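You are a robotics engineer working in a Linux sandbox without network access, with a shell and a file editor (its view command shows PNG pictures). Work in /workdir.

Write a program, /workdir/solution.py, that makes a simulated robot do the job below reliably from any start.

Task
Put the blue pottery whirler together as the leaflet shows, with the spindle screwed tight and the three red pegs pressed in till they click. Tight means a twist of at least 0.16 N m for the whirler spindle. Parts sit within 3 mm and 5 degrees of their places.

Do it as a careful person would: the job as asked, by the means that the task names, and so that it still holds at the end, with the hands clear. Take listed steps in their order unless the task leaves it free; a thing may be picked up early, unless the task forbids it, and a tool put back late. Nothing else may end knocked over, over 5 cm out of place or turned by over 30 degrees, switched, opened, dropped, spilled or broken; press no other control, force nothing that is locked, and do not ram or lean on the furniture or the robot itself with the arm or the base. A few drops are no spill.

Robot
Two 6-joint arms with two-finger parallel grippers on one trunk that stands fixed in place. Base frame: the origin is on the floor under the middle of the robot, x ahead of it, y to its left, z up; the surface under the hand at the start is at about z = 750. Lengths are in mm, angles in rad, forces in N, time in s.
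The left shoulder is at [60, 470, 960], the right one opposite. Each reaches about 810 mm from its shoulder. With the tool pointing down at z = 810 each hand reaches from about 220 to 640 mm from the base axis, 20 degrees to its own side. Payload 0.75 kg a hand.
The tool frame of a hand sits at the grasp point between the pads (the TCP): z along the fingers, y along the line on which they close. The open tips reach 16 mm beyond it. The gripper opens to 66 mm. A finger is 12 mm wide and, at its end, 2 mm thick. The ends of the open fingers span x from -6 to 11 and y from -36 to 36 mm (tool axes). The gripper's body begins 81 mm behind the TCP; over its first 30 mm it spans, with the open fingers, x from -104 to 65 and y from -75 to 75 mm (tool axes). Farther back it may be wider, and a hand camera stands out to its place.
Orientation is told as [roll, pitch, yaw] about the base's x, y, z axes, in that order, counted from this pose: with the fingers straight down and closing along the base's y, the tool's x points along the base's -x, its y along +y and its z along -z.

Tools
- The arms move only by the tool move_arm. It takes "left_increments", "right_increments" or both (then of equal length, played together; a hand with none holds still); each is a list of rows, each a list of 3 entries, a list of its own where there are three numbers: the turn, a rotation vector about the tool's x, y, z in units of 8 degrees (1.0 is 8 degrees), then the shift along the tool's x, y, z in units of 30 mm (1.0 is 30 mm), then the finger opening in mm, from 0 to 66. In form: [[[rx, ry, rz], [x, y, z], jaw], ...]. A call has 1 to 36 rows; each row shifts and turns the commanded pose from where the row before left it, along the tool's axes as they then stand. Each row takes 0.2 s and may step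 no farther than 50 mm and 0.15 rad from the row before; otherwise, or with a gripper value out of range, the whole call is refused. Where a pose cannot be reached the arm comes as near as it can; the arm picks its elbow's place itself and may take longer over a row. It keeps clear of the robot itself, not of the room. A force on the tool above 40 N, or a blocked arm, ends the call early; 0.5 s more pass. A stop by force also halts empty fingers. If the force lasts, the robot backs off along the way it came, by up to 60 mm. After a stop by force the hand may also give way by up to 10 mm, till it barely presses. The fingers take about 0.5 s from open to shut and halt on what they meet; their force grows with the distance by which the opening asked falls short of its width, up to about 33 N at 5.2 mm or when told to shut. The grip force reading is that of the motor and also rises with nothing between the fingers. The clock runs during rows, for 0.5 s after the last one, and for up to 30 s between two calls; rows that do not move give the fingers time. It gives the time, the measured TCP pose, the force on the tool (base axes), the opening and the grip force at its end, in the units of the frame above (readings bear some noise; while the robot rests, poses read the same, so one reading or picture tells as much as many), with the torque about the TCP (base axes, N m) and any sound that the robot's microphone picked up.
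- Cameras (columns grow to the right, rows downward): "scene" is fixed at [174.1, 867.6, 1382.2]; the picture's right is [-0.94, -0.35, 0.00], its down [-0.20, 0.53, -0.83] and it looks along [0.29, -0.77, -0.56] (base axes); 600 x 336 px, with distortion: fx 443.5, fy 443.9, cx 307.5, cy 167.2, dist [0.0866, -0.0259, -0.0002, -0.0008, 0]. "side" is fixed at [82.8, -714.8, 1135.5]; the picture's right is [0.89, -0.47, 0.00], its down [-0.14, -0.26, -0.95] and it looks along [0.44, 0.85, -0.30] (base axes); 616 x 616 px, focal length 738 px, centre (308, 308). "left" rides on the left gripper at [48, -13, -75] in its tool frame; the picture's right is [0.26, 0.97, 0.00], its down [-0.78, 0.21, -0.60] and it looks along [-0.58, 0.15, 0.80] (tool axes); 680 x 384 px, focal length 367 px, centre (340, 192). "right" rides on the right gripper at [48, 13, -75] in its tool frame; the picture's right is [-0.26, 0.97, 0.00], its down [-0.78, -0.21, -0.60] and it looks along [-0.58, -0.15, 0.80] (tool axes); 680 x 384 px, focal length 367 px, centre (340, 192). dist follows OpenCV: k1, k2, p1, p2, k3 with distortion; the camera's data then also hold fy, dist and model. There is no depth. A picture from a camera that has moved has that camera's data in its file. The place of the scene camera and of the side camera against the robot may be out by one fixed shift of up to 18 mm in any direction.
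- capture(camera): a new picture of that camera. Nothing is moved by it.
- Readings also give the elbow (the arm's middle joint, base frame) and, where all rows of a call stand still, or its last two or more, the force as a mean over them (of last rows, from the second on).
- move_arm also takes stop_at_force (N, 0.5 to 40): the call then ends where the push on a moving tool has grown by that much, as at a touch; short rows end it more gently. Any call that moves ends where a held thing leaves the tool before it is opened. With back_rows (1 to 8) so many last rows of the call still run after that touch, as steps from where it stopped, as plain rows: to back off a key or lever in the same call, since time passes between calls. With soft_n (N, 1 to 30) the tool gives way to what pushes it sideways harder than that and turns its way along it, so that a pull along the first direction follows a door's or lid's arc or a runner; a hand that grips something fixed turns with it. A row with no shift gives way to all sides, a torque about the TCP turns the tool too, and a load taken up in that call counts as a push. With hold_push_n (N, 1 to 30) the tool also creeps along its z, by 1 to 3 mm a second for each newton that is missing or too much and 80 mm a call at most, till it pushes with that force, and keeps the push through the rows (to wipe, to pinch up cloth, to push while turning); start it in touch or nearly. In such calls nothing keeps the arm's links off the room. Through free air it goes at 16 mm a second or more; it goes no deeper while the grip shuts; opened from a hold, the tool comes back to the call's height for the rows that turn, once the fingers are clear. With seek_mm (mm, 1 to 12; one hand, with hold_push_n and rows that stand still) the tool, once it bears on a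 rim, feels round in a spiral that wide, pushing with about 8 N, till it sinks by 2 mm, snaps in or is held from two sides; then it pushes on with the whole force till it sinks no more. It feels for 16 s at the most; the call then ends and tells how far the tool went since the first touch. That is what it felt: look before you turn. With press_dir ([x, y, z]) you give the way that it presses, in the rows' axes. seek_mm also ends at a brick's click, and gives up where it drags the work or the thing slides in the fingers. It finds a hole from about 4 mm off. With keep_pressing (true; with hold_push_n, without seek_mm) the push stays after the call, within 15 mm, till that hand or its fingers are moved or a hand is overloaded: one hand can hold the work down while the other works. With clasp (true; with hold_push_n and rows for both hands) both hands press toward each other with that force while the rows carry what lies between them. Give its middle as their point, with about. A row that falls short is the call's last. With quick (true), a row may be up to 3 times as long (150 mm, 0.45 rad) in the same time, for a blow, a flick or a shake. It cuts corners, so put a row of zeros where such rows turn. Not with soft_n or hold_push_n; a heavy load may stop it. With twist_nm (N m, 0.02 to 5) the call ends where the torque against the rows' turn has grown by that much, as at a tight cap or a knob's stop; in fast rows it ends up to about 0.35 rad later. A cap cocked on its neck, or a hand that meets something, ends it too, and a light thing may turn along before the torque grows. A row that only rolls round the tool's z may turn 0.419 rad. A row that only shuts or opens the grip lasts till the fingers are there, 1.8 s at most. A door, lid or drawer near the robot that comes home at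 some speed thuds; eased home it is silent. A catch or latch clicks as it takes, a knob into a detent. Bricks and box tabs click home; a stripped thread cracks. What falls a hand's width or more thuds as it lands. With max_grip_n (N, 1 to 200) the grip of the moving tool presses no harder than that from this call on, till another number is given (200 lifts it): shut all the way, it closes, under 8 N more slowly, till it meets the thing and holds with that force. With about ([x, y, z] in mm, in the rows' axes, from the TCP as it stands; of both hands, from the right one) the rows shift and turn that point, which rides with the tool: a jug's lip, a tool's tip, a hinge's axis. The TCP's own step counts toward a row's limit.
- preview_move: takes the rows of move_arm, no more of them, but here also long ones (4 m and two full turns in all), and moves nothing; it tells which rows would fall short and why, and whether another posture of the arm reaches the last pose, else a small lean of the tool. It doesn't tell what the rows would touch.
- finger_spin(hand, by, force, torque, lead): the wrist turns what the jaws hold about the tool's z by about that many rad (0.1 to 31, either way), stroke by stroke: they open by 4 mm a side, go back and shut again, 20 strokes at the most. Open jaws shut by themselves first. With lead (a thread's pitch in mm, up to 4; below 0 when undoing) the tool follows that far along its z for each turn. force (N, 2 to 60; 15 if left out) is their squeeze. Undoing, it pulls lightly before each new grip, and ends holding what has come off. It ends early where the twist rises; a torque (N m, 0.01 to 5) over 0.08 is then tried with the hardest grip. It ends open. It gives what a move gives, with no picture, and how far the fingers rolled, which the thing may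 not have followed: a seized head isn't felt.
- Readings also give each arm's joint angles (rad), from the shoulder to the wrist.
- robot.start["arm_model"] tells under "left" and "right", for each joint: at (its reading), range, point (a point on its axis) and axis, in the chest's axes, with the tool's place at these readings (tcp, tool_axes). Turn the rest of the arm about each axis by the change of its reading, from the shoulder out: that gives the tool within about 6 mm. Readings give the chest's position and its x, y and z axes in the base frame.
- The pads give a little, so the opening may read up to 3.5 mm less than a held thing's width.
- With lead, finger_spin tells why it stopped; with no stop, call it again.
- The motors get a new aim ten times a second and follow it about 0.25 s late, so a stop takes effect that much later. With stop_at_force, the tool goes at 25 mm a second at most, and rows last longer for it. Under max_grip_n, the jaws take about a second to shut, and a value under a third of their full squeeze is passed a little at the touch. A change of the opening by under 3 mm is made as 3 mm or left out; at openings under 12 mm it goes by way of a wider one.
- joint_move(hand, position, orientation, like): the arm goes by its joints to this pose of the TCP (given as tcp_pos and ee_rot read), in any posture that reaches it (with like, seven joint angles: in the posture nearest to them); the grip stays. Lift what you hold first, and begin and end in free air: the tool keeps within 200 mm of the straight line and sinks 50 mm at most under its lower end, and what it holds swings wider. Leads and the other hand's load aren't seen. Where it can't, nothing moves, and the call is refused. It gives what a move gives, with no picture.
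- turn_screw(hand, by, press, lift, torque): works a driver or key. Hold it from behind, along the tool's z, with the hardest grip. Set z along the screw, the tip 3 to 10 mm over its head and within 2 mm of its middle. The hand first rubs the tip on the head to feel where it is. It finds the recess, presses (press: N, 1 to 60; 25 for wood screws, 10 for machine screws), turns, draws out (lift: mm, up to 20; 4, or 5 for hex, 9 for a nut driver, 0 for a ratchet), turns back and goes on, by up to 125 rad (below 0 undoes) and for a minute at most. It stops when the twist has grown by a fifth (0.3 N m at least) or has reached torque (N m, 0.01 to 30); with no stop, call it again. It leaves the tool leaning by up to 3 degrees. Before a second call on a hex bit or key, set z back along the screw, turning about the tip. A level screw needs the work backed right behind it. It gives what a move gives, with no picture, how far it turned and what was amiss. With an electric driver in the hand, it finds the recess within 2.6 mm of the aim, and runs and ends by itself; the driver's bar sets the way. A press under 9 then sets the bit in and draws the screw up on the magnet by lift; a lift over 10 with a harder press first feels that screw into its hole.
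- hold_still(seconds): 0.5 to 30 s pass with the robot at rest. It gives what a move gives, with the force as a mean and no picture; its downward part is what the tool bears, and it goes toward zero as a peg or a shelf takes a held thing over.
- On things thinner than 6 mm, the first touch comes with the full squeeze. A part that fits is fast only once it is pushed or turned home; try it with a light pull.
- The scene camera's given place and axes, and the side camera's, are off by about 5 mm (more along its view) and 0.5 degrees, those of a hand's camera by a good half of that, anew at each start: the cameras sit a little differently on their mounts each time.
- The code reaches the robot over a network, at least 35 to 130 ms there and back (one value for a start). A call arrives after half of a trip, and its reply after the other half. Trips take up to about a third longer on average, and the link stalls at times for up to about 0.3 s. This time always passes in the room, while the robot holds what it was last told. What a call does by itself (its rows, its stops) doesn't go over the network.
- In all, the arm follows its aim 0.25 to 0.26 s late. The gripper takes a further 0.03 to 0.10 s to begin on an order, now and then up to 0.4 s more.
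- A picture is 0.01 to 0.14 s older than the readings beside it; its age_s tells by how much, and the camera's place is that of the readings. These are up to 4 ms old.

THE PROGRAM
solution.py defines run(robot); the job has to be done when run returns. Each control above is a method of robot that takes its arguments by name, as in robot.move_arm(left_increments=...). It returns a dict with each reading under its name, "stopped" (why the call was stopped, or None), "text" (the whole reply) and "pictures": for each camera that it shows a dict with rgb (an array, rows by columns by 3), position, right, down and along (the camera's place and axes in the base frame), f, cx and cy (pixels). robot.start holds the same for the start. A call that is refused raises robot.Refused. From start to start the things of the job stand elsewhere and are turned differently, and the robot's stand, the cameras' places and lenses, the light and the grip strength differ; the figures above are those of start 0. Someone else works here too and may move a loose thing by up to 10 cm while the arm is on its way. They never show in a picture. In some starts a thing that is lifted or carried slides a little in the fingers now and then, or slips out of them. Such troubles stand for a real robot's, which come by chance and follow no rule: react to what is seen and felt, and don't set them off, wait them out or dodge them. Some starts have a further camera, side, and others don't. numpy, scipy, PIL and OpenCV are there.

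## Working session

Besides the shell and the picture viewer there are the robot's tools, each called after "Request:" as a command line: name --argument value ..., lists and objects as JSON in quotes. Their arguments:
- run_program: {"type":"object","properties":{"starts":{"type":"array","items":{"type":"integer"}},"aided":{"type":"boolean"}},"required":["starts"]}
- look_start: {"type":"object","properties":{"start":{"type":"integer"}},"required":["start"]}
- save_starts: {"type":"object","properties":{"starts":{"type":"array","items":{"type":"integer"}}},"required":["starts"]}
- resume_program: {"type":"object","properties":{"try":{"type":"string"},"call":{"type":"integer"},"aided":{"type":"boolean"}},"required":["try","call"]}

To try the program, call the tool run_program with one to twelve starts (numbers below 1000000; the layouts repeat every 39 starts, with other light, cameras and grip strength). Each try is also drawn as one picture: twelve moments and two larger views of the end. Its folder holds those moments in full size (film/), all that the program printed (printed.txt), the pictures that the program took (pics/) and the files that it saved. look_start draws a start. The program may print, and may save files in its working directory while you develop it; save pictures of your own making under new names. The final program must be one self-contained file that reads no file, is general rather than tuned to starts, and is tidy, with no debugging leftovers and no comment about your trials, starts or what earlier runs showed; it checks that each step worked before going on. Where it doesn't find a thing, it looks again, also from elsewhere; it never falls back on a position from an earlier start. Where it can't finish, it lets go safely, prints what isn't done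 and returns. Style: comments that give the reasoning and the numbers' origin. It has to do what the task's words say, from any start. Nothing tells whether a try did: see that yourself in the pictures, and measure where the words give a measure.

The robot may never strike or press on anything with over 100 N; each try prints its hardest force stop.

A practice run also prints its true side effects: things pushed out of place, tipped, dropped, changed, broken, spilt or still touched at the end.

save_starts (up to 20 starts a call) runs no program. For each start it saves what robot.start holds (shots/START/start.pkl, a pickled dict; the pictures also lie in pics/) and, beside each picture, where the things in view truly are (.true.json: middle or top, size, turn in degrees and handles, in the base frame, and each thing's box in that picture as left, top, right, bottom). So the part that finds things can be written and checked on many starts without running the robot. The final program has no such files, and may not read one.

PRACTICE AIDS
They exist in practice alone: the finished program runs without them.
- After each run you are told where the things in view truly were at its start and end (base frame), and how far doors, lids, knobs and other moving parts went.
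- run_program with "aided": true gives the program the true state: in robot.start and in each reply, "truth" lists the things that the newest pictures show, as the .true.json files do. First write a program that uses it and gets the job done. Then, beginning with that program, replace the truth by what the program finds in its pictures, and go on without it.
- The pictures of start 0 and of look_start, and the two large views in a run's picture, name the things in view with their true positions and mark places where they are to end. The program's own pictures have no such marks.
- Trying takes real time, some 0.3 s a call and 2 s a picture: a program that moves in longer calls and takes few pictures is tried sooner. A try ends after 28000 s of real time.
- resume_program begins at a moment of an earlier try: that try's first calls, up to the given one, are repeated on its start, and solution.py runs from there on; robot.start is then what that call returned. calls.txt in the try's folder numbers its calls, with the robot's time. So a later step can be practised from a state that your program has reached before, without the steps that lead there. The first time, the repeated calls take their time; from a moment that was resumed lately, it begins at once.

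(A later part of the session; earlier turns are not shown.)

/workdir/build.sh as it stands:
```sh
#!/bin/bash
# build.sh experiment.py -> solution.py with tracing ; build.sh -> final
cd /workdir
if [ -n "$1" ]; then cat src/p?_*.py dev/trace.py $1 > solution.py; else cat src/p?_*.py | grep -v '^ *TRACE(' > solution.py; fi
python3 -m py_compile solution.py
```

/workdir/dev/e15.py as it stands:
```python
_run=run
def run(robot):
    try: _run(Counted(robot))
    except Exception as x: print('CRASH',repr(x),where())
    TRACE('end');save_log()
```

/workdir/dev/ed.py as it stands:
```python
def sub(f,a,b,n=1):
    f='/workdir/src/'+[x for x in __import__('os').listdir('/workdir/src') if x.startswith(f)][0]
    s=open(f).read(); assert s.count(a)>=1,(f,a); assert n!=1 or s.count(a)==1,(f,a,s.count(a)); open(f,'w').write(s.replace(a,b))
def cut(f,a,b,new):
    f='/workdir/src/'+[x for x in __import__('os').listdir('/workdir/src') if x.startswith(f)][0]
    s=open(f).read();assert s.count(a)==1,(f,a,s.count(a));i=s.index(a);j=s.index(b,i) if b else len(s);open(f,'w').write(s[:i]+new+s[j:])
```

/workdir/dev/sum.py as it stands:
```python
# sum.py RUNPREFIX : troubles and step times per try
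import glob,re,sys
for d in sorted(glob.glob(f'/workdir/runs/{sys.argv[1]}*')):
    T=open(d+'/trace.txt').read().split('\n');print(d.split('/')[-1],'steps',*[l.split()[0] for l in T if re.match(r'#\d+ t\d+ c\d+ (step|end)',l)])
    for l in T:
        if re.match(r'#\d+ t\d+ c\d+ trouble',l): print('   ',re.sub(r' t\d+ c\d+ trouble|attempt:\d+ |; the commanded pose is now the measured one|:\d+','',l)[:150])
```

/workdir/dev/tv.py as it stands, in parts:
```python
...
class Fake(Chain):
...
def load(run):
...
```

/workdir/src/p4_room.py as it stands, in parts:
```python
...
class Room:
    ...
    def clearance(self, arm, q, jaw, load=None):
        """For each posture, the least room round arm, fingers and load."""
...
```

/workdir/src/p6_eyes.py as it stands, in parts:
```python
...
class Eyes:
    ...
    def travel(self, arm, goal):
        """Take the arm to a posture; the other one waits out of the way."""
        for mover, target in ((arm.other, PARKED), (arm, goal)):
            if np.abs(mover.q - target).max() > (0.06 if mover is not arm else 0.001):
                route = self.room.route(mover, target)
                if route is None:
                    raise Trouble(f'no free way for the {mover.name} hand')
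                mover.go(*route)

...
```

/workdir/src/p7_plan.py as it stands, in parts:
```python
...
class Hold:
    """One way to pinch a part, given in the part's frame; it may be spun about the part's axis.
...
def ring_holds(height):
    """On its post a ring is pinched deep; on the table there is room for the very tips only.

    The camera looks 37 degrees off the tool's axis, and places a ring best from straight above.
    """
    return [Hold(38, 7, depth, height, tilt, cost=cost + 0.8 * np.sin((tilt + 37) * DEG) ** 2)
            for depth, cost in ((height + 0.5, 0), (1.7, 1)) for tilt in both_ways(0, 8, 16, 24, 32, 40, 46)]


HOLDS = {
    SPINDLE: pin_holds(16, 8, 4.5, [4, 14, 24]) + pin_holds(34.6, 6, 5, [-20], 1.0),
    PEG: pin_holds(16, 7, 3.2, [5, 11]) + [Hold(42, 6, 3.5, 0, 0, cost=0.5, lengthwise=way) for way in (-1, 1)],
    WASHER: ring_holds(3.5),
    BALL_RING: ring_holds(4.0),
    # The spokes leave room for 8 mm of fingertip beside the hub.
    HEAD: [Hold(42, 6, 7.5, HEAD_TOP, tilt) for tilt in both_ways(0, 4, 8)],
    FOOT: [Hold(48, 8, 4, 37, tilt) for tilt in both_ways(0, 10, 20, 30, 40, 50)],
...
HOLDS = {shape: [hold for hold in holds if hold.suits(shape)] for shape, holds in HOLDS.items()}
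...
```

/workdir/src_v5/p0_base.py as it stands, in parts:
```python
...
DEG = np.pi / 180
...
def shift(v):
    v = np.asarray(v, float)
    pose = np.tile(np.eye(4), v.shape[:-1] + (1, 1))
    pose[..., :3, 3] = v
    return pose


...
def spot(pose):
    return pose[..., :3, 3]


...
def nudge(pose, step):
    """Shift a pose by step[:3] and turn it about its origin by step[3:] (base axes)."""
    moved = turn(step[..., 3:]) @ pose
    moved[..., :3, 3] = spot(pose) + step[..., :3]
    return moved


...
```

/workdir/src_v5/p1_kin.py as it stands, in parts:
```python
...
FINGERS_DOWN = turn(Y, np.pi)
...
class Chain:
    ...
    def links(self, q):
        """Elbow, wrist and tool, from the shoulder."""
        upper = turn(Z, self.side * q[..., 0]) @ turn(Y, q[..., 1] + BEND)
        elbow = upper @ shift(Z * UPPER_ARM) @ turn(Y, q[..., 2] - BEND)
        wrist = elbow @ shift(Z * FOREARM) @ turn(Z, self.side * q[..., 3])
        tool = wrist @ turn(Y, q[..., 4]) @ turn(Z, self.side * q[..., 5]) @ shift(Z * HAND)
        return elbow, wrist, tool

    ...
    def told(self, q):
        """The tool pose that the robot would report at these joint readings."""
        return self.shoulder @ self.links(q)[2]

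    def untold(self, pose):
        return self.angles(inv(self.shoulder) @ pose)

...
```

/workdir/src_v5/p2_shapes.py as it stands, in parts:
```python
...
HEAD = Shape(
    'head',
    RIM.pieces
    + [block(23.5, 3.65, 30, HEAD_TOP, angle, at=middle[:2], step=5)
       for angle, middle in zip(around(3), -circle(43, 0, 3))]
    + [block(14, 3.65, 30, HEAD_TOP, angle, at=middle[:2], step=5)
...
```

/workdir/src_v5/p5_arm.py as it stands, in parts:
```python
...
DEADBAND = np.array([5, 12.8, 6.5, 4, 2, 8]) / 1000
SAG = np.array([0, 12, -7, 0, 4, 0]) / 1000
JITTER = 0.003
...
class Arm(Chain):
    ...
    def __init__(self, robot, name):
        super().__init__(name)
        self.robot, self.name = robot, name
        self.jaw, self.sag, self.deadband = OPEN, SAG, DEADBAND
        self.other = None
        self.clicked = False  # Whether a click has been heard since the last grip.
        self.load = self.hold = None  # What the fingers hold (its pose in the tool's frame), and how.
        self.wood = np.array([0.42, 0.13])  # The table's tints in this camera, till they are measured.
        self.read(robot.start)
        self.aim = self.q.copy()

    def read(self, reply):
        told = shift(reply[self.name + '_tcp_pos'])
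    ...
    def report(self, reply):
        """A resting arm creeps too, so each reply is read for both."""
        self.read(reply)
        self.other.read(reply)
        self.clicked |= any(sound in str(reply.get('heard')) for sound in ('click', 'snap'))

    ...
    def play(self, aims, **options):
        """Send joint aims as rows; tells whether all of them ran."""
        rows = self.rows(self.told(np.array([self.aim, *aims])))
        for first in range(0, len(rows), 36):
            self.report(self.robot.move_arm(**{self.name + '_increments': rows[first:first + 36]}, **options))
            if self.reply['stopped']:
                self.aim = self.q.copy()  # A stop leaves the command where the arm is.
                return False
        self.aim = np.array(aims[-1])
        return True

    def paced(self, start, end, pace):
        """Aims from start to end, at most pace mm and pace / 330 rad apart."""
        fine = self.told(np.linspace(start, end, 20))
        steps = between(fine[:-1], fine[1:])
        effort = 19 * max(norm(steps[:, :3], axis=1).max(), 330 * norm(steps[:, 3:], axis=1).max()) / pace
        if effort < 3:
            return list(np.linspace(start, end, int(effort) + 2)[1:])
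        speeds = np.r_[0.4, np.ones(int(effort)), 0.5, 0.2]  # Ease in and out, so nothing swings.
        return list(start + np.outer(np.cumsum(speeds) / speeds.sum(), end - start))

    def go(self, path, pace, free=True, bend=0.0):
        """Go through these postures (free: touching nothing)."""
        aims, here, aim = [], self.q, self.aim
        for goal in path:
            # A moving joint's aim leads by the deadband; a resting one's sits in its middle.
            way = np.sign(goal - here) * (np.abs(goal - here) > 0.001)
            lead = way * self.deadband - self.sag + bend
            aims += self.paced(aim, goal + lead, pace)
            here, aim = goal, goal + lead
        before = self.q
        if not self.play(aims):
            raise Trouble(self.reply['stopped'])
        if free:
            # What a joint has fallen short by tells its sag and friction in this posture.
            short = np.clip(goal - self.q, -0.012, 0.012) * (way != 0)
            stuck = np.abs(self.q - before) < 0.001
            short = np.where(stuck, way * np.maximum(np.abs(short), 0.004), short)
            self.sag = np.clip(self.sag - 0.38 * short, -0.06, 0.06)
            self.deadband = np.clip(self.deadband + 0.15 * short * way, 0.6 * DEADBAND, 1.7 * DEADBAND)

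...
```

```bash
cd /workdir && cat > /tmp/e4.py <<'EOF'
exec(open('/workdir/dev/ed.py').read())
sub('p5','SAG = np.array([0, 12, -7, 0, 4, 0]) / 1000','SAG = np.array([0, 10, 16, 0, 0, 0]) / 1000')
sub('p5','''        self.aim = self.q.copy()

    def read''','''        self.aim, self.adrift = self.q.copy(), True

    def read''')
sub('p5','''                self.aim = self.q.copy()  # A stop leaves the command where the arm is.
''','''                self.aim, self.adrift = self.q.copy(), True  # A stop leaves the command about where the arm is.
''')
sub('p5','''    def paced(self''','''    def anchor(self):
        """Rows are only steps from the robot's command, which is about a degree off
        the readings at the start and after a stop. joint_move sets it exactly."""
        self.adrift, told = False, self.told(self.q - SAG)
        orientation = Rotation.from_matrix((told @ inv(FINGERS_DOWN))[:3, :3]).as_euler('xyz')
        self.report(self.robot.joint_move(hand=self.name, position=spot(told).tolist(), orientation=orientation.tolist(),
                                          like=self.reply[self.name + '_joint angles']))
        self.aim, self.sag = self.untold(told), SAG

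    def paced(self''')
sub('p5','''            short = np.clip(goal - self.q, -0.012, 0.012) * (way != 0)
''','''            short = np.clip(goal - self.q, -0.012, 0.012)
''')
sub('p6','''                route = self.room.route(mover, target)
''','''                if mover.adrift and not mover.load and self.room.clearance(mover, mover.q[None], mover.width)[0] > 15:
                    mover.anchor()
                route = self.room.route(mover, target)
''')
sub('p7','''    # The spokes leave room for 8 mm of fingertip beside the hub.
    HEAD: [Hold(42, 6, 7.5,''','''    # The spokes leave room for 8 mm of fingertip beside the hub.
    HEAD: [Hold(42, 10, 7.5,''')
sub('p7','for depth, cost in ((height + 0.5, 0), (1.7, 1))','for depth, cost in ((height + 1.5, 0), (1.7, 1))')
EOF
python3 /tmp/e4.py && ./build.sh dev/e15.py && OMP_NUM_THREADS=1 python3 -c "
exec(open('/workdir/dev/tv.py').read())
print({s.name:len(h) for s,h in HOLDS.items()})"
```

```text
{'spindle': 258, 'peg': 158, 'washer': 26, 'ball ring': 26, 'head': 5, 'foot': 11}
```

Request:
run_program --starts '[8,9,14,15]'

```text
start 8: the program ran to its end; ended at 1111 s after 532 calls; force stops 0; side effects: none; picture: runs/036_start8/film.png
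truly, at the start (base frame, mm): bearing washer middle [410.0, -165.0, 779.0], turned 90.0 degrees; ball ring middle [485.0, -165.0, 780.0], turned 90.0 degrees; bearing washer middle [560.0, -165.0, 779.0], turned 90.0 degrees; spoked whirler head middle [600.0, 268.0, 770.0], turned 85.0 degrees; whirler spindle middle [383.0, 7.0, 763.0], turned 73.0 degrees; centring peg middle [614.0, -9.0, 758.0], turned 55.0 degrees; centring peg middle [335.0, -180.0, 758.0], turned 24.0 degrees; centring peg middle [464.0, 260.0, 758.0], turned 52.0 degrees; cast whirler foot middle [510.0, 65.0, 771.0], turned -90.0 degrees; whirler parts board middle [500.0, -135.0, 765.0], turned -90.0 degrees
truly, at the end (base frame, mm): bearing washer middle [412.0, 62.0, 811.0], turned -112.0 degrees; ball ring middle [412.0, 62.0, 819.0], turned -142.0 degrees; bearing washer middle [411.0, 61.0, 826.0], turned 118.0 degrees; spoked whirler head middle [412.0, 61.0, 850.0], turned 56.0 degrees; whirler spindle middle [412.0, 61.0, 821.0], turned 76.0 degrees; centring peg middle [462.0, 85.0, 880.0], turned -157.0 degrees; centring peg middle [408.0, 5.0, 880.0], turned 153.0 degrees; centring peg middle [366.0, 92.0, 880.0], turned -156.0 degrees
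truly, parts that move: door lever turns from 0 (shut) to 40 (open) degrees: -0 at the start, -0 to -0 on the way, -0 at the end
Done: spindle screwed tight
Done: first washer
Done: ball ring
Done: second washer
Done: head
Done: first peg
Done: second peg
Trouble: the peg seems to lie the other way round
Done: third peg

start 9: the program ran to its end; ended at 989 s after 475 calls; force stops 0; side effects: none; picture: runs/036_start9/film.png
truly, at the start (base frame, mm): bearing washer middle [310.0, -215.0, 779.0], turned 90.0 degrees; ball ring middle [385.0, -215.0, 780.0], turned 90.0 degrees; bearing washer middle [460.0, -215.0, 779.0], turned 90.0 degrees; spoked whirler head middle [461.0, 224.0, 770.0], turned 142.0 degrees; whirler spindle middle [360.0, -107.0, 763.0], turned -81.0 degrees; centring peg middle [452.0, -99.0, 758.0], turned 139.0 degrees; centring peg middle [585.0, -212.0, 758.0], turned 164.0 degrees; centring peg middle [464.0, -272.0, 758.0], turned -97.0 degrees; cast whirler foot middle [410.0, 15.0, 771.0], turned -90.0 degrees; whirler parts board middle [400.0, -185.0, 765.0], turned -90.0 degrees; leaflet middle [715.0, 57.0, 883.0], turned -94.0 degrees
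truly, at the end (base frame, mm): bearing washer middle [393.0, 56.0, 826.0], turned -113.0 degrees; ball ring middle [394.0, 56.0, 819.0], turned -106.0 degrees; bearing washer middle [394.0, 56.0, 811.0], turned 113.0 degrees; spoked whirler head middle [393.0, 56.0, 850.0], turned 158.0 degrees; whirler spindle middle [393.0, 56.0, 821.0], turned 26.0 degrees; centring peg middle [360.0, 100.0, 880.0], turned -145.0 degrees; centring peg middle [448.0, 63.0, 880.0], turned -164.0 degrees; centring peg middle [372.0, 4.0, 880.0], turned -64.0 degrees; whirler parts board middle [400.0, -191.0, 765.0], turned -89.0 degrees
Trouble: no way to put the spindle down
Done: spindle screwed tight
Done: first washer
Done: ball ring
Done: second washer
Done: head
Done: first peg
Trouble: the peg seems to lie the other way round
Done: second peg
Done: third peg

start 14: the program ran to its end; ended at 909 s after 443 calls; force stops 0; side effects: none; picture: runs/036_start14/film.png
truly, at the start (base frame, mm): bearing washer middle [328.0, -158.0, 779.0], turned 91.0 degrees; ball ring middle [402.0, -158.0, 780.0], turned 91.0 degrees; bearing washer middle [477.0, -157.0, 779.0], turned 91.0 degrees; spoked whirler head middle [423.0, 322.0, 770.0], turned 75.0 degrees; whirler spindle middle [317.0, 70.0, 763.0], turned 42.0 degrees; centring peg middle [572.0, 77.0, 758.0], turned 85.0 degrees; centring peg middle [514.0, -22.0, 758.0], turned 125.0 degrees; centring peg middle [609.0, -87.0, 758.0], turned 38.0 degrees; cast whirler foot middle [460.0, 115.0, 771.0], turned -90.0 degrees; whirler parts board middle [417.0, -127.0, 765.0], turned -89.0 degrees; leaflet middle [739.0, 164.0, 883.0], turned -90.0 degrees
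truly, at the end (base frame, mm): bearing washer middle [459.0, 115.0, 826.0], turned 27.0 degrees; ball ring middle [459.0, 115.0, 819.0], turned -3.0 degrees; bearing washer middle [459.0, 115.0, 811.0], turned -156.0 degrees; spoked whirler head middle [459.0, 115.0, 850.0], turned 171.0 degrees; whirler spindle middle [459.0, 115.0, 821.0], turned 122.0 degrees; centring peg middle [510.0, 135.0, 880.0], turned 50.0 degrees; centring peg middle [450.0, 60.0, 880.0], turned -88.0 degrees; centring peg middle [415.0, 150.0, 880.0], turned -76.0 degrees
Done: spindle screwed tight
Done: first washer
Done: ball ring
Done: second washer
Trouble: stopped in row 4 (left hand): the held thing left the tool; the commanded pose is now the measured one
Done: head
Done: first peg
Done: second peg
Done: third peg

start 15: the program ran to its end; ended at 1211 s after 600 calls; force stops 0; side effects: none; picture: runs/036_start15/film.png
truly, at the start (base frame, mm): bearing washer middle [331.0, -132.0, 779.0], turned 94.0 degrees; ball ring middle [405.0, -127.0, 780.0], turned 94.0 degrees; bearing washer middle [480.0, -123.0, 779.0], turned 94.0 degrees; spoked whirler head middle [435.0, 280.0, 770.0], turned -133.0 degrees; whirler spindle middle [558.0, -33.0, 771.0], turned -68.0 degrees; centring peg middle [404.0, -250.0, 758.0], turned -14.0 degrees; centring peg middle [303.0, 129.0, 758.0], turned -142.0 degrees; centring peg middle [306.0, -201.0, 758.0], turned 139.0 degrees; cast whirler foot middle [410.0, 65.0, 771.0], turned -90.0 degrees; whirler parts board middle [419.0, -97.0, 765.0], turned -86.0 degrees
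truly, at the end (base frame, mm): bearing washer middle [411.0, 65.0, 811.0], turned -45.0 degrees; ball ring middle [411.0, 65.0, 819.0], turned -16.0 degrees; bearing washer middle [411.0, 65.0, 826.0], turned 98.0 degrees; spoked whirler head middle [412.0, 65.0, 850.0], turned 161.0 degrees; whirler spindle middle [411.0, 65.0, 821.0], turned 85.0 degrees; centring peg middle [466.0, 76.0, 880.0], turned -177.0 degrees; centring peg middle [393.0, 12.0, 880.0], turned 37.0 degrees; centring peg middle [375.0, 107.0, 880.0], turned -43.0 degrees
truly, parts that move: door lever turns from 0 (shut) to 40 (open) degrees: -0 at the start, -0 to -0 on the way, -0 at the end
Trouble: the spindle does not lie in the fingers as it should
Done: spindle screwed tight
Done: first washer
Done: ball ring
Done: second washer
Done: head
Trouble: the peg is not between the fingers
Done: first peg
Trouble: the peg is not where it was
Trouble: the peg is not where it was
Done: second peg
Done: third peg
```

```bash
cd /workdir && python3 dev/sum.py 036 && cat > dev/sagfit.py <<'EOF'
exec(open('/workdir/dev/tv.py').read())
np.set_printoptions(precision=1)
def told_of(out,h):
    t=shift(out[h+'_tcp_pos']);t[:3,:3]=Rotation.from_euler('xyz',out[h+'_ee_rot']).as_matrix();return t@FINGERS_DOWN
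D=[]
for run in sorted(glob.glob(f'/workdir/runs/{sys.argv[1]}*')):
  L=pickle.load(open(run+'/log.pkl','rb'))
  for h in ('left','right'):
    A=Fake(h);cmd=None;q0=None
    for n,k,arg,out in L:
        q=A.untold(told_of(out,h));rows=arg.get(h+'_increments',[])
        if k=='joint_move' and arg['hand']==h:
            cmd=shift(arg['position']);cmd[:3,:3]=Rotation.from_euler('xyz',arg['orientation']).as_matrix();cmd=cmd@FINGERS_DOWN
        if out['stopped'] and rows: cmd=None
        if cmd is not None and rows:
            for r in rows: prev=cmd;cmd=cmd@nudge(np.eye(4),np.r_[np.array(r[1])*30,np.array(r[0])*8*DEG])
            aim=A.untold(cmd);last=aim-A.untold(prev)
            if out[h+'_width']>60 and len(rows)>2: D.append((run[-2:]+h[0],A.side,q,q-aim,np.sign(last)*(np.abs(q-q0)>.02)))
        q0=q
print(len(D));tag=np.array([d[0] for d in D]);side=np.array([d[1] for d in D]);Q,E,W=(np.array([d[k] for d in D]) for k in (2,3,4))
A=Fake('right')
def heights(q): 
    e,w,t=A.links(q);return np.stack([e[...,2,3],w[...,2,3],t[...,2,3]],-1)
G=np.stack([(heights(Q)-heights(Q+1e-4*np.eye(6)[j]))/1e-4 for j in range(6)],1)/100  # lever arms
for j in range(6):
    m=W[:,j]!=0;g=G[m,j];cols=np.c_[-W[m,j],np.ones(m.sum()),g]
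    keep=np.abs(cols).max(0)>1e-3;c=np.linalg.lstsq(cols[:,keep],E[m,j]*1000,rcond=None)[0];r=E[m,j]*1000-cols[:,keep]@c
    c0=np.linalg.lstsq(cols[:,:2],E[m,j]*1000,rcond=None)[0]
    c2=np.linalg.lstsq(cols[:,[0,4]],E[m,j]*1000,rcond=None)[0]
    print(j,m.sum(),'const',c0,(E[m,j]*1000-cols[:,:2]@c0).std().round(1),'| full',c,r.std().round(1),'| tcp only',c2.round(2).tolist(),(E[m,j]*1000-cols[:,[0,4]]@c2).std().round(1))
    print('    per arm dead/sag',*[np.linalg.lstsq(cols[tag[m]==t][:,:2],E[m,j][tag[m]==t]*1000,rcond=None)[0] for t in np.unique(tag)])
EOF
python3 dev/sagfit.py 036
```

```text
036_start14 steps #48 #161 #191 #230 #265 #329 #361 #396 #439 #443
    #295 stopped in row 4 (left hand): the held thing left the tool slip_on fetch take line go
036_start15 steps #54 #188 #220 #259 #291 #322 #388 #557 #596 #600
    #67 the spindle does not lie in the fingers as it should mount_spindle stand_spindle insert see_load
    #335 the peg is not between the fingers press_in fetch take grasp
    #419 the peg is not where it was press_in
    #496 the peg is not where it was press_in
036_start8 steps #116 #266 #303 #337 #375 #402 #445 #487 #528 #532
    #490 the peg seems to lie the other way round press_in fetch take grasp
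036_start9 steps #52 #214 #245 #275 #303 #329 #369 #432 #470 #475
    #83 no way to put the spindle down mount_spindle stand_spindle insert best_put
    #371 the peg seems to lie the other way round press_in fetch take grasp
352
0 300 const [4.8 1.7] 4.8 | full [4.8 1.7] 4.8 | tcp only [4.82, -74325572562.07] 4.8
    per arm dead/sag [5.8 0.7] [3.7 1. ] [5.9 1.3] [4.4 3.7] [4.  0.9] [5.2 3.5] [ 3.9 -0.1] [5.4 2.6]
1 326 const [ 7.7 16.4] 10.1 | full [12.4 -3.4  3.5  1.   2.3] 6.1 | tcp only [9.99, 3.79] 6.9
    per arm dead/sag [ 7.8 16.5] [ 8.1 12.1] [ 7.3 14.3] [ 7.8 15.5] [ 6.4 17.3] [ 6.5 17.2] [ 7.9 14.8] [10.9 21. ]
2 324 const [8.2 8.7] 9.8 | full [ 8.2 10.9 -0.4 -0.3] 9.8 | tcp only [8.45, 2.73] 9.9
    per arm dead/sag [10.   7.1] [10.3 20. ] [8.6 9.6] [ 7.8 11.7] [8.4 5. ] [7.5 9.7] [10.  10.7] [ 5.6 -0.6]
3 270 const [3.9 0.2] 6.5 | full [2.7 0.1 5.1] 5.4 | tcp only [2.66, 5.06] 5.4
    per arm dead/sag [ 5.  -0.8] [2.9 1.8] [ 2.6 -0.7] [3.8 0.7] [5.5 0.5] [3.6 0.6] [3.8 0.1] [ 3.8 -0.2]
4 326 const [2.1 0.8] 6.6 | full [1.9 0.8 4.4] 6.2 | tcp only [1.89, 4.32] 6.2
    per arm dead/sag [ 2.3 -0.1] [ 1.9 -3.3] [ 1.9 -0.5] [ 1.6 -0. ] [2.5 3.5] [ 2.2 -1.4] [ 0.8 -0.4] [4.  6.4]
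5 309 const [4.5 0.2] 7.4 | full [4.5 0.2] 7.4 | tcp only [4.49, -382306804945.27] 7.3
    per arm dead/sag [4.  0.7] [ 4.5 -3.7] [4.7 1.5] [3.5 2.9] [ 4.7 -0.8] [5.6 1.4] [ 5.  -2.1] [4.3 1.2]
```

```bash
cd /workdir && for s in 8 9 15; do echo == $s; grep -B3 -A12 "trouble the peg seems" runs/036_start$s/trace.txt | grep -v "near\| at \|lifted" | cut -c1-200; done; grep -B8 -A3 "no way to put" runs/036_start9/trace.txt | cut -c1-200
```

```text
== 8
#487 t1024 c184 plan <peg [459.52 261.4  756.6 ] z[-0.66 -0.74  0.13]> 2.12 left H(w16 jaw30 h5 tilt-66 c0.0) P[0. 0. 0.]z[0. 0. 1.] None
#490 t1037 c184 before <peg [459.52 261.4  756.6 ] z[-0.66 -0.74  0.13]> [peg [458.86 261.64 757.21] z[-0.6  -0.79  0.13] m0.50 v1.00 t0.96]
#490 t1037 c184 trouble the peg seems to lie the other way round attempt:2279 press_in:2205 fetch:1858 take:1629 grasp:1602
#497 t1046 c184 search 0.91 [peg [459.18 262.28 756.68] z[-0.62 -0.79  0.05] m0.92 v1.00 t0.98] 2 True [peg [459.79 261.97 756.06] z[-0.61 -0.8   0.02] m0.89 v1.00 t0.96]
#497 t1046 c184 search 0.72 [peg [453.02 254.82 758.64] z[ 0.61  0.78 -0.08] m0.63 v1.00 t0.98] 2 False [peg [452.31 254.31 758.25] z[ 0.65  0.75 -0.08] m0.58 v1.00 t0.96]
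#497 t1046 c186 plan <peg [459.18 262.28 758.  ] z[-0.62 -0.79  0.  ]> 3.74 left H(w16 jaw44 h5 tilt-46 c1.8) P[0. 0. 0.]z[0. 0. 1.] None
#499 t1054 c186 before <peg [459.18 262.28 758.  ] z[-0.62 -0.79  0.  ]> [peg [459.01 262.22 756.76] z[-0.62 -0.79  0.  ] m0.94 v1.00 t0.96]
#505 t1060 c186 gripped 14.80 [-0.25  0.03 -0.73] [-2.9  3.   2.1]
#508 t1070 c187 whirler <head [407.85  62.71 829.33] z[0. 0. 1.]> [head [408.23  62.7  827.98] z[0. 0. 1.] m0.63 v0.63 t0.80]
#508 t1070 c187 load <peg [-0.33  0.   16.64] z[ 0.72  0.   -0.69]> P[-7.27 -0.14 20.95]z[ 0.69  0.01 -0.73] [peg [422.78  71.33 941.93] z[-0.2   0.28  0.94] m0.94 v0.44 t0.98]
#511 t1081 c187 hover [-0.42  0.24 -0.11 -0.14 -0.09 -0.36]
#512 t1081 c188 load <peg [-7.27 -0.14 20.95] z[ 0.69  0.01 -0.73]> P[-7.28 -0.14 20.95]z[ 0.69  0.01 -0.73] [peg [363.06  93.94 899.23] z[ 0.   -0.01  1.  ] m0.89 v0.44 t0.98]
== 9
#369 t794 c144 plan <peg [ 600.79 -219.09  758.  ] z[-0.93  0.37  0.  ]> 1.95 right H(w16 jaw30 h5 tilt-55 c0.0) P[0. 0. 0.]z[0. 0. 1.] None
#371 t806 c144 before <peg [ 600.79 -219.09  758.  ] z[-0.93  0.37  0.  ]> [peg [ 598.98 -219.32  756.23] z[-0.96  0.29  0.  ] m0.74 v1.00 t0.81]
#371 t806 c144 trouble the peg seems to lie the other way round attempt:2279 press_in:2205 fetch:1858 take:1629 grasp:1602
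#379 t823 c145 search 0.86 [peg [ 593.87 -216.62  756.03] z[ 0.95 -0.32 -0.04] m0.62 v1.00 t0.98] 2 True [peg [ 592.65 -216.54  755.88] z[ 0.96 -0.2  -0.18] m0.72 v1.00 t0.96]
#379 t823 c145 search 0.68 [peg [ 599.37 -218.51  755.9 ] z[-0.96  0.28  0.06] m0.59 v1.00 t0.82] 2 True [peg [ 599.55 -218.49  755.76] z[-0.96  0.23  0.12] m0.62 v1.00 t0.81]
#379 t823 c153 plan <peg [ 593.87 -216.62  758.  ] z[ 0.95 -0.32  0.  ]> 5.51 right H(w42 jaw54 h0 tilt29 c0.5) P[0. 0. 0.]z[0. 0. 1.] P[389.64 -73.14 758.  ]z[-1.  0.  0.]
#381 t834 c153 before <peg [ 593.87 -216.62  758.  ] z[ 0.95 -0.32  0.  ]> [peg [ 589.91 -217.06  757.64] z[ 0.96 -0.29  0.  ] m0.89 v1.00 t0.96]
#389 t843 c153 gripped 40.90 [-0.49 -0.09  0.25] [8.  2.8 0.7]
#393 t854 c154 lower [ 0.06 -0.13 13.  ] [-4.6 -4.2  2.5] 40.90 right
#394 t854 c154 lower [ 0.99 -0.11  7.81] [-2.6 -2.3  2.5] 40.90 right
#395 t855 c154 lower [0.87 0.63 2.72] [-3.3 -1.4  1.4] 40.90 right
#396 t856 c154 lower [ 0.22  0.33 -0.09] [-3.  -3.1  4.8] 40.90 right
== 15
#67 t224 c78 plan <spindle [ 366.7  -110.28  763.3 ] z[-0.98 -0.16 -0.14]> 7.58 right H(w35 jaw54 h-20 tilt-60 c1.9) P[0. 0. 0.]z[0. 0. 1.] None
#70 t242 c78 before <spindle [ 366.7  -110.28  763.3 ] z[-0.98 -0.16 -0.14]> [spindle [ 365.03 -109.8   762.2 ] z[-0.98 -0.15 -0.14] m0.69 v0.78 t0.85]
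#74 t246 c78 near [-0.52  0.18  0.8 ]
#79 t251 c78 at [-0.1  -1.33 -1.66] [-2.6 -3.4  8.6]
#80 t252 c78 gripped 32.20 [-0.84 -0.94 -1.58] [-2.4 -4.9  6.3]
#81 t254 c78 lifted 30.40 [-0.2  1.  -5.8] [ -0.38  14.33   3.79  13.32   3.64 -14.05]
#83 t260 c79 whirler <foot [398.27  54.02 750.03] z[0. 0. 1.]> [foot [398.62  54.04 749.85] z[-0.  0.  1.] m0.81 v0.82 t0.98]
#83 t260 c79 load <spindle [21.78 -0.    1.79] z[ 0.87 -0.   -0.5 ]> P[18.7   0.25  8.46]z[ 0.9   0.01 -0.43] [spindle [372.21 -52.39 969.29] z[-0.01 -0.38  0.92] m0.87 v0.54 t0.78]
#83 t260 c79 trouble no way to put the spindle down attempt:2279 mount_spindle:2161 stand_spindle:2061 insert:1874 best_put:1669
#88 t272 c81 lower [-0.44 -1.96  0.75] [0.9 0.8 2.1] 29.70 right
#89 t273 c81 lower [ 0.81 -0.39 -0.89] [-8.2 -7.2  3. ] 29.70 right
#90 t275 c81 released [0.4  0.5  0.41]
```

```bash
cd /workdir && grep " search .*\[peg" runs/036_start9/trace.txt | head -14 | cut -c1-210; echo; grep " search .*\[peg" runs/036_start8/trace.txt | head -14 | cut -c1-210; grep " search " runs/036_start8/trace.txt | awk '{print $1,$6}' | uniq -c | head -40; echo; sed -n '/^#3[23][0-9] /,/^#390 /p' runs/036_start15/trace.txt | grep -v " dip \| hover\| near\| lifted" | cut -c1-200 | head -30
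```

```text
#52 t170 c38 search 0.87 [peg [ 468.21 -275.33  757.11] z[0.1  0.99 0.07] m0.72 v1.00 t0.99] 3 True [peg [ 468.87 -275.61  756.88] z[0.04 1.   0.06] m0.64 v1.00 t0.96]
#52 t170 c38 search 0.77 [peg [ 592.63 -216.51  757.29] z[ 0.95 -0.31 -0.04] m0.76 v1.00 t0.93] 3 True [peg [ 591.57 -217.17  756.85] z[ 0.96 -0.28 -0.01] m0.89 v1.00 t0.81]
#52 t170 c38 search 0.82 [peg [ 457.84 -103.42  757.37] z[ 0.74 -0.67  0.01] m0.86 v1.00 t0.86] 3 True [peg [ 459.7  -103.92  756.29] z[ 0.75 -0.66  0.  ] m0.91 v1.00 t0.81]
#52 t170 c38 search 0.73 [peg [ 469.41 -265.75  757.15] z[-0.14 -0.99  0.08] m0.57 v1.00 t0.98] 3 False [peg [ 469.85 -266.12  756.92] z[-0.19 -0.98  0.11] m0.61 v1.00 t0.96]
#52 t170 c38 search 0.76 [peg [ 600.79 -219.09  757.08] z[-0.93  0.37  0.06] m0.86 v1.00 t0.88] 3 True [peg [ 598.91 -219.33  756.92] z[-0.96  0.27  0.04] m0.85 v0.85 t0.81]
#52 t170 c38 search 0.77 [peg [ 463.54 -108.59  757.7 ] z[-0.75  0.66  0.06] m0.69 v1.00 t0.79] 3 True [peg [ 465.12 -108.87  757.56] z[-0.8   0.59  0.12] m0.56 v1.00 t0.86]
#379 t823 c145 search 0.86 [peg [ 593.87 -216.62  756.03] z[ 0.95 -0.32 -0.04] m0.62 v1.00 t0.98] 2 True [peg [ 592.65 -216.54  755.88] z[ 0.96 -0.2  -0.18] m0.72 v1.00 t0.96]
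#379 t823 c145 search 0.68 [peg [ 599.37 -218.51  755.9 ] z[-0.96  0.28  0.06] m0.59 v1.00 t0.82] 2 True [peg [ 599.55 -218.49  755.76] z[-0.96  0.23  0.12] m0.62 v1.00 t0.81]

#46 t137 c35 search 0.79 [peg [ 333.28 -178.72  757.85] z[-0.9  -0.44  0.01] m0.88 v1.00 t0.88] 3 True [peg [ 333.06 -178.64  757.46] z[-0.89 -0.45  0.07] m0.87 v1.00 t0.96]
#46 t137 c35 search 0.90 [peg [611.03  -6.33 757.  ] z[-0.6  -0.79  0.09] m0.82 v1.00 t0.99] 3 False [peg [610.54  -6.16 756.44] z[-0.59 -0.8   0.15] m0.90 v1.00 t0.96]
#46 t137 c35 search 0.70 [peg [458.41 259.85 759.38] z[-0.6  -0.8   0.03] m0.74 v1.00 t0.66] 3 True [peg [458.42 259.27 759.44] z[-0.51 -0.86  0.02] m0.48 v1.00 t0.04]
#46 t137 c35 search 0.65 [peg [ 325.4  -183.18  757.67] z[0.88 0.47 0.02] m0.70 v1.00 t0.81] 3 True [peg [ 324.79 -182.57  757.59] z[0.92 0.38 0.09] m0.62 v1.00 t0.89]
#46 t137 c35 search 0.68 [peg [605.18 -14.61 757.17] z[0.54 0.84 0.08] m0.50 v0.97 t0.99] 3 False [peg [604.87 -14.13 757.09] z[0.5  0.81 0.3 ] m0.68 v1.00 t0.96]
#46 t137 c35 search 0.62 [peg [454.26 254.76 758.98] z[ 0.58  0.81 -0.04] m0.57 v1.00 t0.66] 3 True [peg [455.47 254.73 758.95] z[ 0.58  0.81 -0.06] m0.46 v1.00 t0.04]
#54 t188 c72 search 0.70 [peg [458.41 259.85 759.38] z[-0.6  -0.8   0.03] m0.74 v1.00 t0.66] 3 True [peg [459.28 263.11 759.28] z[-0.63 -0.77 -0.06] m0.50 v1.00 t0.04]
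#54 t188 c72 search 0.62 [peg [454.26 254.76 758.98] z[ 0.58  0.81 -0.04] m0.57 v1.00 t0.66] 3 True [peg [454.59 257.21 758.97] z[0.65 0.76 0.05] m0.44 v1.00 t0.04]
#77 t257 c86 search 0.56 [peg [453.95 255.85 758.69] z[ 0.6   0.8  -0.03] m0.48 v1.00 t0.61] 3 True [peg [453.66 255.67 758.71] z[0.59 0.81 0.02] m0.42 v1.00 t0.95]
#93 t313 c94 search 0.44 [peg [454.33 253.9  756.24] z[0.59 0.81 0.02] m0.39 v1.00 t0.49] 2 True [peg [454.37 254.53 756.27] z[0.56 0.82 0.09] m0.41 v1.00 t0.95]
#100 t335 c98 search 0.44 [peg [454.33 253.9  756.24] z[0.59 0.81 0.02] m0.39 v1.00 t0.49] 2 True [peg [454.37 254.53 756.27] z[0.56 0.82 0.09] m0.41 v1.00 t0.95]
#116 t382 c106 search 0.81 [peg [459.52 261.4  756.6 ] z[-0.66 -0.74  0.13] m0.68 v1.00 t0.68] 2 False [peg [459.6  261.34 756.1 ] z[-0.65 -0.75  0.12] m0.70 v1.00 t0.36]
#116 t382 c106 search 0.49 [peg [454.68 253.08 754.47] z[0.53 0.83 0.14] m0.45 v1.00 t0.40] 3 False [peg [454.21 253.23 754.43] z[0.51 0.82 0.25] m0.46 v1.00 t0.19]
#497 t1046 c184 search 0.91 [peg [459.18 262.28 756.68] z[-0.62 -0.79  0.05] m0.92 v1.00 t0.98] 2 True [peg [459.79 261.97 756.06] z[-0.61 -0.8   0.02] m0.89 v1.00 t0.96]
      4 #46 [head
      6 #46 [peg
      5 #46 [washer
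      4 #46 [ball
      8 #46 [spindle
      1 #54 [head
      2 #54 [peg
      2 #62 [head
      1 #77 [peg
      1 #93 [peg
      1 #100 [peg
      2 #116 [peg
      2 #497 [peg

#322 t703 c128 on shaft 80.00 [head [419.42  63.64 828.98] z[-0. -0.  1.] m0.83 v0.59 t0.98]
#322 t703 c128 step <<run_path>.Job object at 0x7f97d48d63c0>
#322 t703 c134 plan <peg [ 408.21 -250.97  758.  ] z[-0.97  0.24  0.  ]> 1.96 right H(w16 jaw30 h5 tilt-50 c0.0) P[0. 0. 0.]z[0. 0. 1.] None
#325 t716 c134 before <peg [ 408.21 -250.97  758.  ] z[-0.97  0.24  0.  ]> [peg [ 409.43 -252.17  755.63] z[-0.97  0.26  0.01] m0.87 v1.00 t0.96]
#331 t722 c134 at [ 0.1  -0.84 -0.03] [-0.9 -1.  -0.7]
#332 t724 c134 gripped 0.00 [ 0.25 -0.75 -0.05] [-0.5 -0.4 -1.6]
#333 t725 c134 released [ 0.17 -0.7   0.08]
#335 t728 c134 trouble the peg is not between the fingers attempt:2279 press_in:2205 fetch:1858 take:1629 grasp:1625
#342 t741 c135 search 0.82 [peg [ 448.11 -169.02  754.21] z[-0.99 -0.14  0.01] m0.67 v1.00 t0.98] 2 False [peg [ 448.89 -173.3   753.69] z[-0.98 -0.18  0.05] m0.78 v1.00 t0.96]
#342 t741 c135 search 0.68 [peg [ 437.19 -169.47  757.64] z[ 0.98  0.19 -0.08] m0.58 v1.00 t0.95] 2 False [peg [ 438.06 -172.61  757.5 ] z[ 0.98  0.19 -0.03] m0.48 v1.00 t0.96]
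#342 t741 c144 plan <peg [ 448.11 -169.02  754.21] z[-0.99 -0.14  0.01]> 6.62 right H(w42 jaw54 h0 tilt29 c0.5) P[0. 0. 0.]z[0. 0. 1.] P[ 265.58 -159.27  758.  ]z[ 0.5  -0.87  0.  ]
#345 t760 c144 before <peg [ 448.11 -169.02  754.21] z[-0.99 -0.14  0.01]> [peg [ 444.59 -169.09  754.67] z[-0.98 -0.19  0.  ] m0.69 v1.00 t0.96]
#350 t765 c144 at [-0.9   0.25 -0.55] [3.2 1.9 0.7]
#351 t766 c144 gripped 40.80 [-0.2   0.2  -0.22] [-0.3  0.6  0.7]
#355 t776 c144 lower [-0.86 -0.05 10.1 ] [ 0.7 -0.6  2. ] 40.80 right
#356 t776 c144 lower [-0.95  0.11  2.95] [-0.2 -0.2  2.7] 40.80 right
#357 t777 c144 lower [-0.49  0.47 -2.9 ] [0.6 1.  2.6] 40.80 right
#358 t779 c144 released [ 0.23  0.19 -0.5 ]
#360 t782 c150 plan <peg [ 265.09 -158.81  758.  ] z[ 0.5  -0.87  0.  ]> 2.17 right H(w16 jaw30 h11 tilt50 c0.1) P[0. 0. 0.]z[0. 0. 1.] None
#362 t791 c150 before <peg [ 265.09 -158.81  758.  ] z[ 0.5  -0.87  0.  ]> [peg [ 265.18 -157.75  756.98] z[ 0.5  -0.87  0.01] m0.88 v1.00 t0.96]
#365 t794 c150 at [-0.06  0.52 -0.58] [-3.2 -3.1  4.2]
#366 t795 c150 gripped 14.30 [-0.8  -0.07 -0.32] [-3.9 -2.9  2.5]
#369 t804 c150 whirler <head [420.59  62.96 830.15] z[0. 0. 1.]> [head [419.79  63.43 830.15] z[-0.   -0.01  1.  ] m0.79 v0.50 t0.97]
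#369 t804 c151 load <peg [11.09  0.   20.33] z[-0.77  0.   -0.64]> P[10.7   0.02 20.13]z[-0.78  0.   -0.63] [peg [387.23  14.2  935.05] z[ 0.72 -0.01  0.7 ] m0.77 v0.84 t0.98]
#372 t808 c151 load <peg [10.7   0.02 20.13] z[-0.78  0.   -0.63]> P[10.7   0.02 20.11]z[-0.78 -0.   -0.62] [peg [474.05  74.52 902.69] z[0.01 0.   1.  ] m0.80 v0.84 t0.98]
#372 t808 c152 group [ 1.88  0.73  0.7  -0.05 -0.04  0.16] 0.40 0.08
#380 t816 c152 inserted 10.80 [ 1.11 -2.52 -4.77]
#381 t818 c152 press 6 [ 1.59 -1.13  2.27 -0.18  0.11 -0.23] [-2.3 -3.4  6.4] 14.30 False
#382 t820 c152 TEXT ['heard: snap'] ['heard']
#382 t820 c152 press 9 [ 1.19 -1.58 -2.63  0.18 -0.1  -0.18] [-1.2 -1.2 11.4] 14.30 True
```

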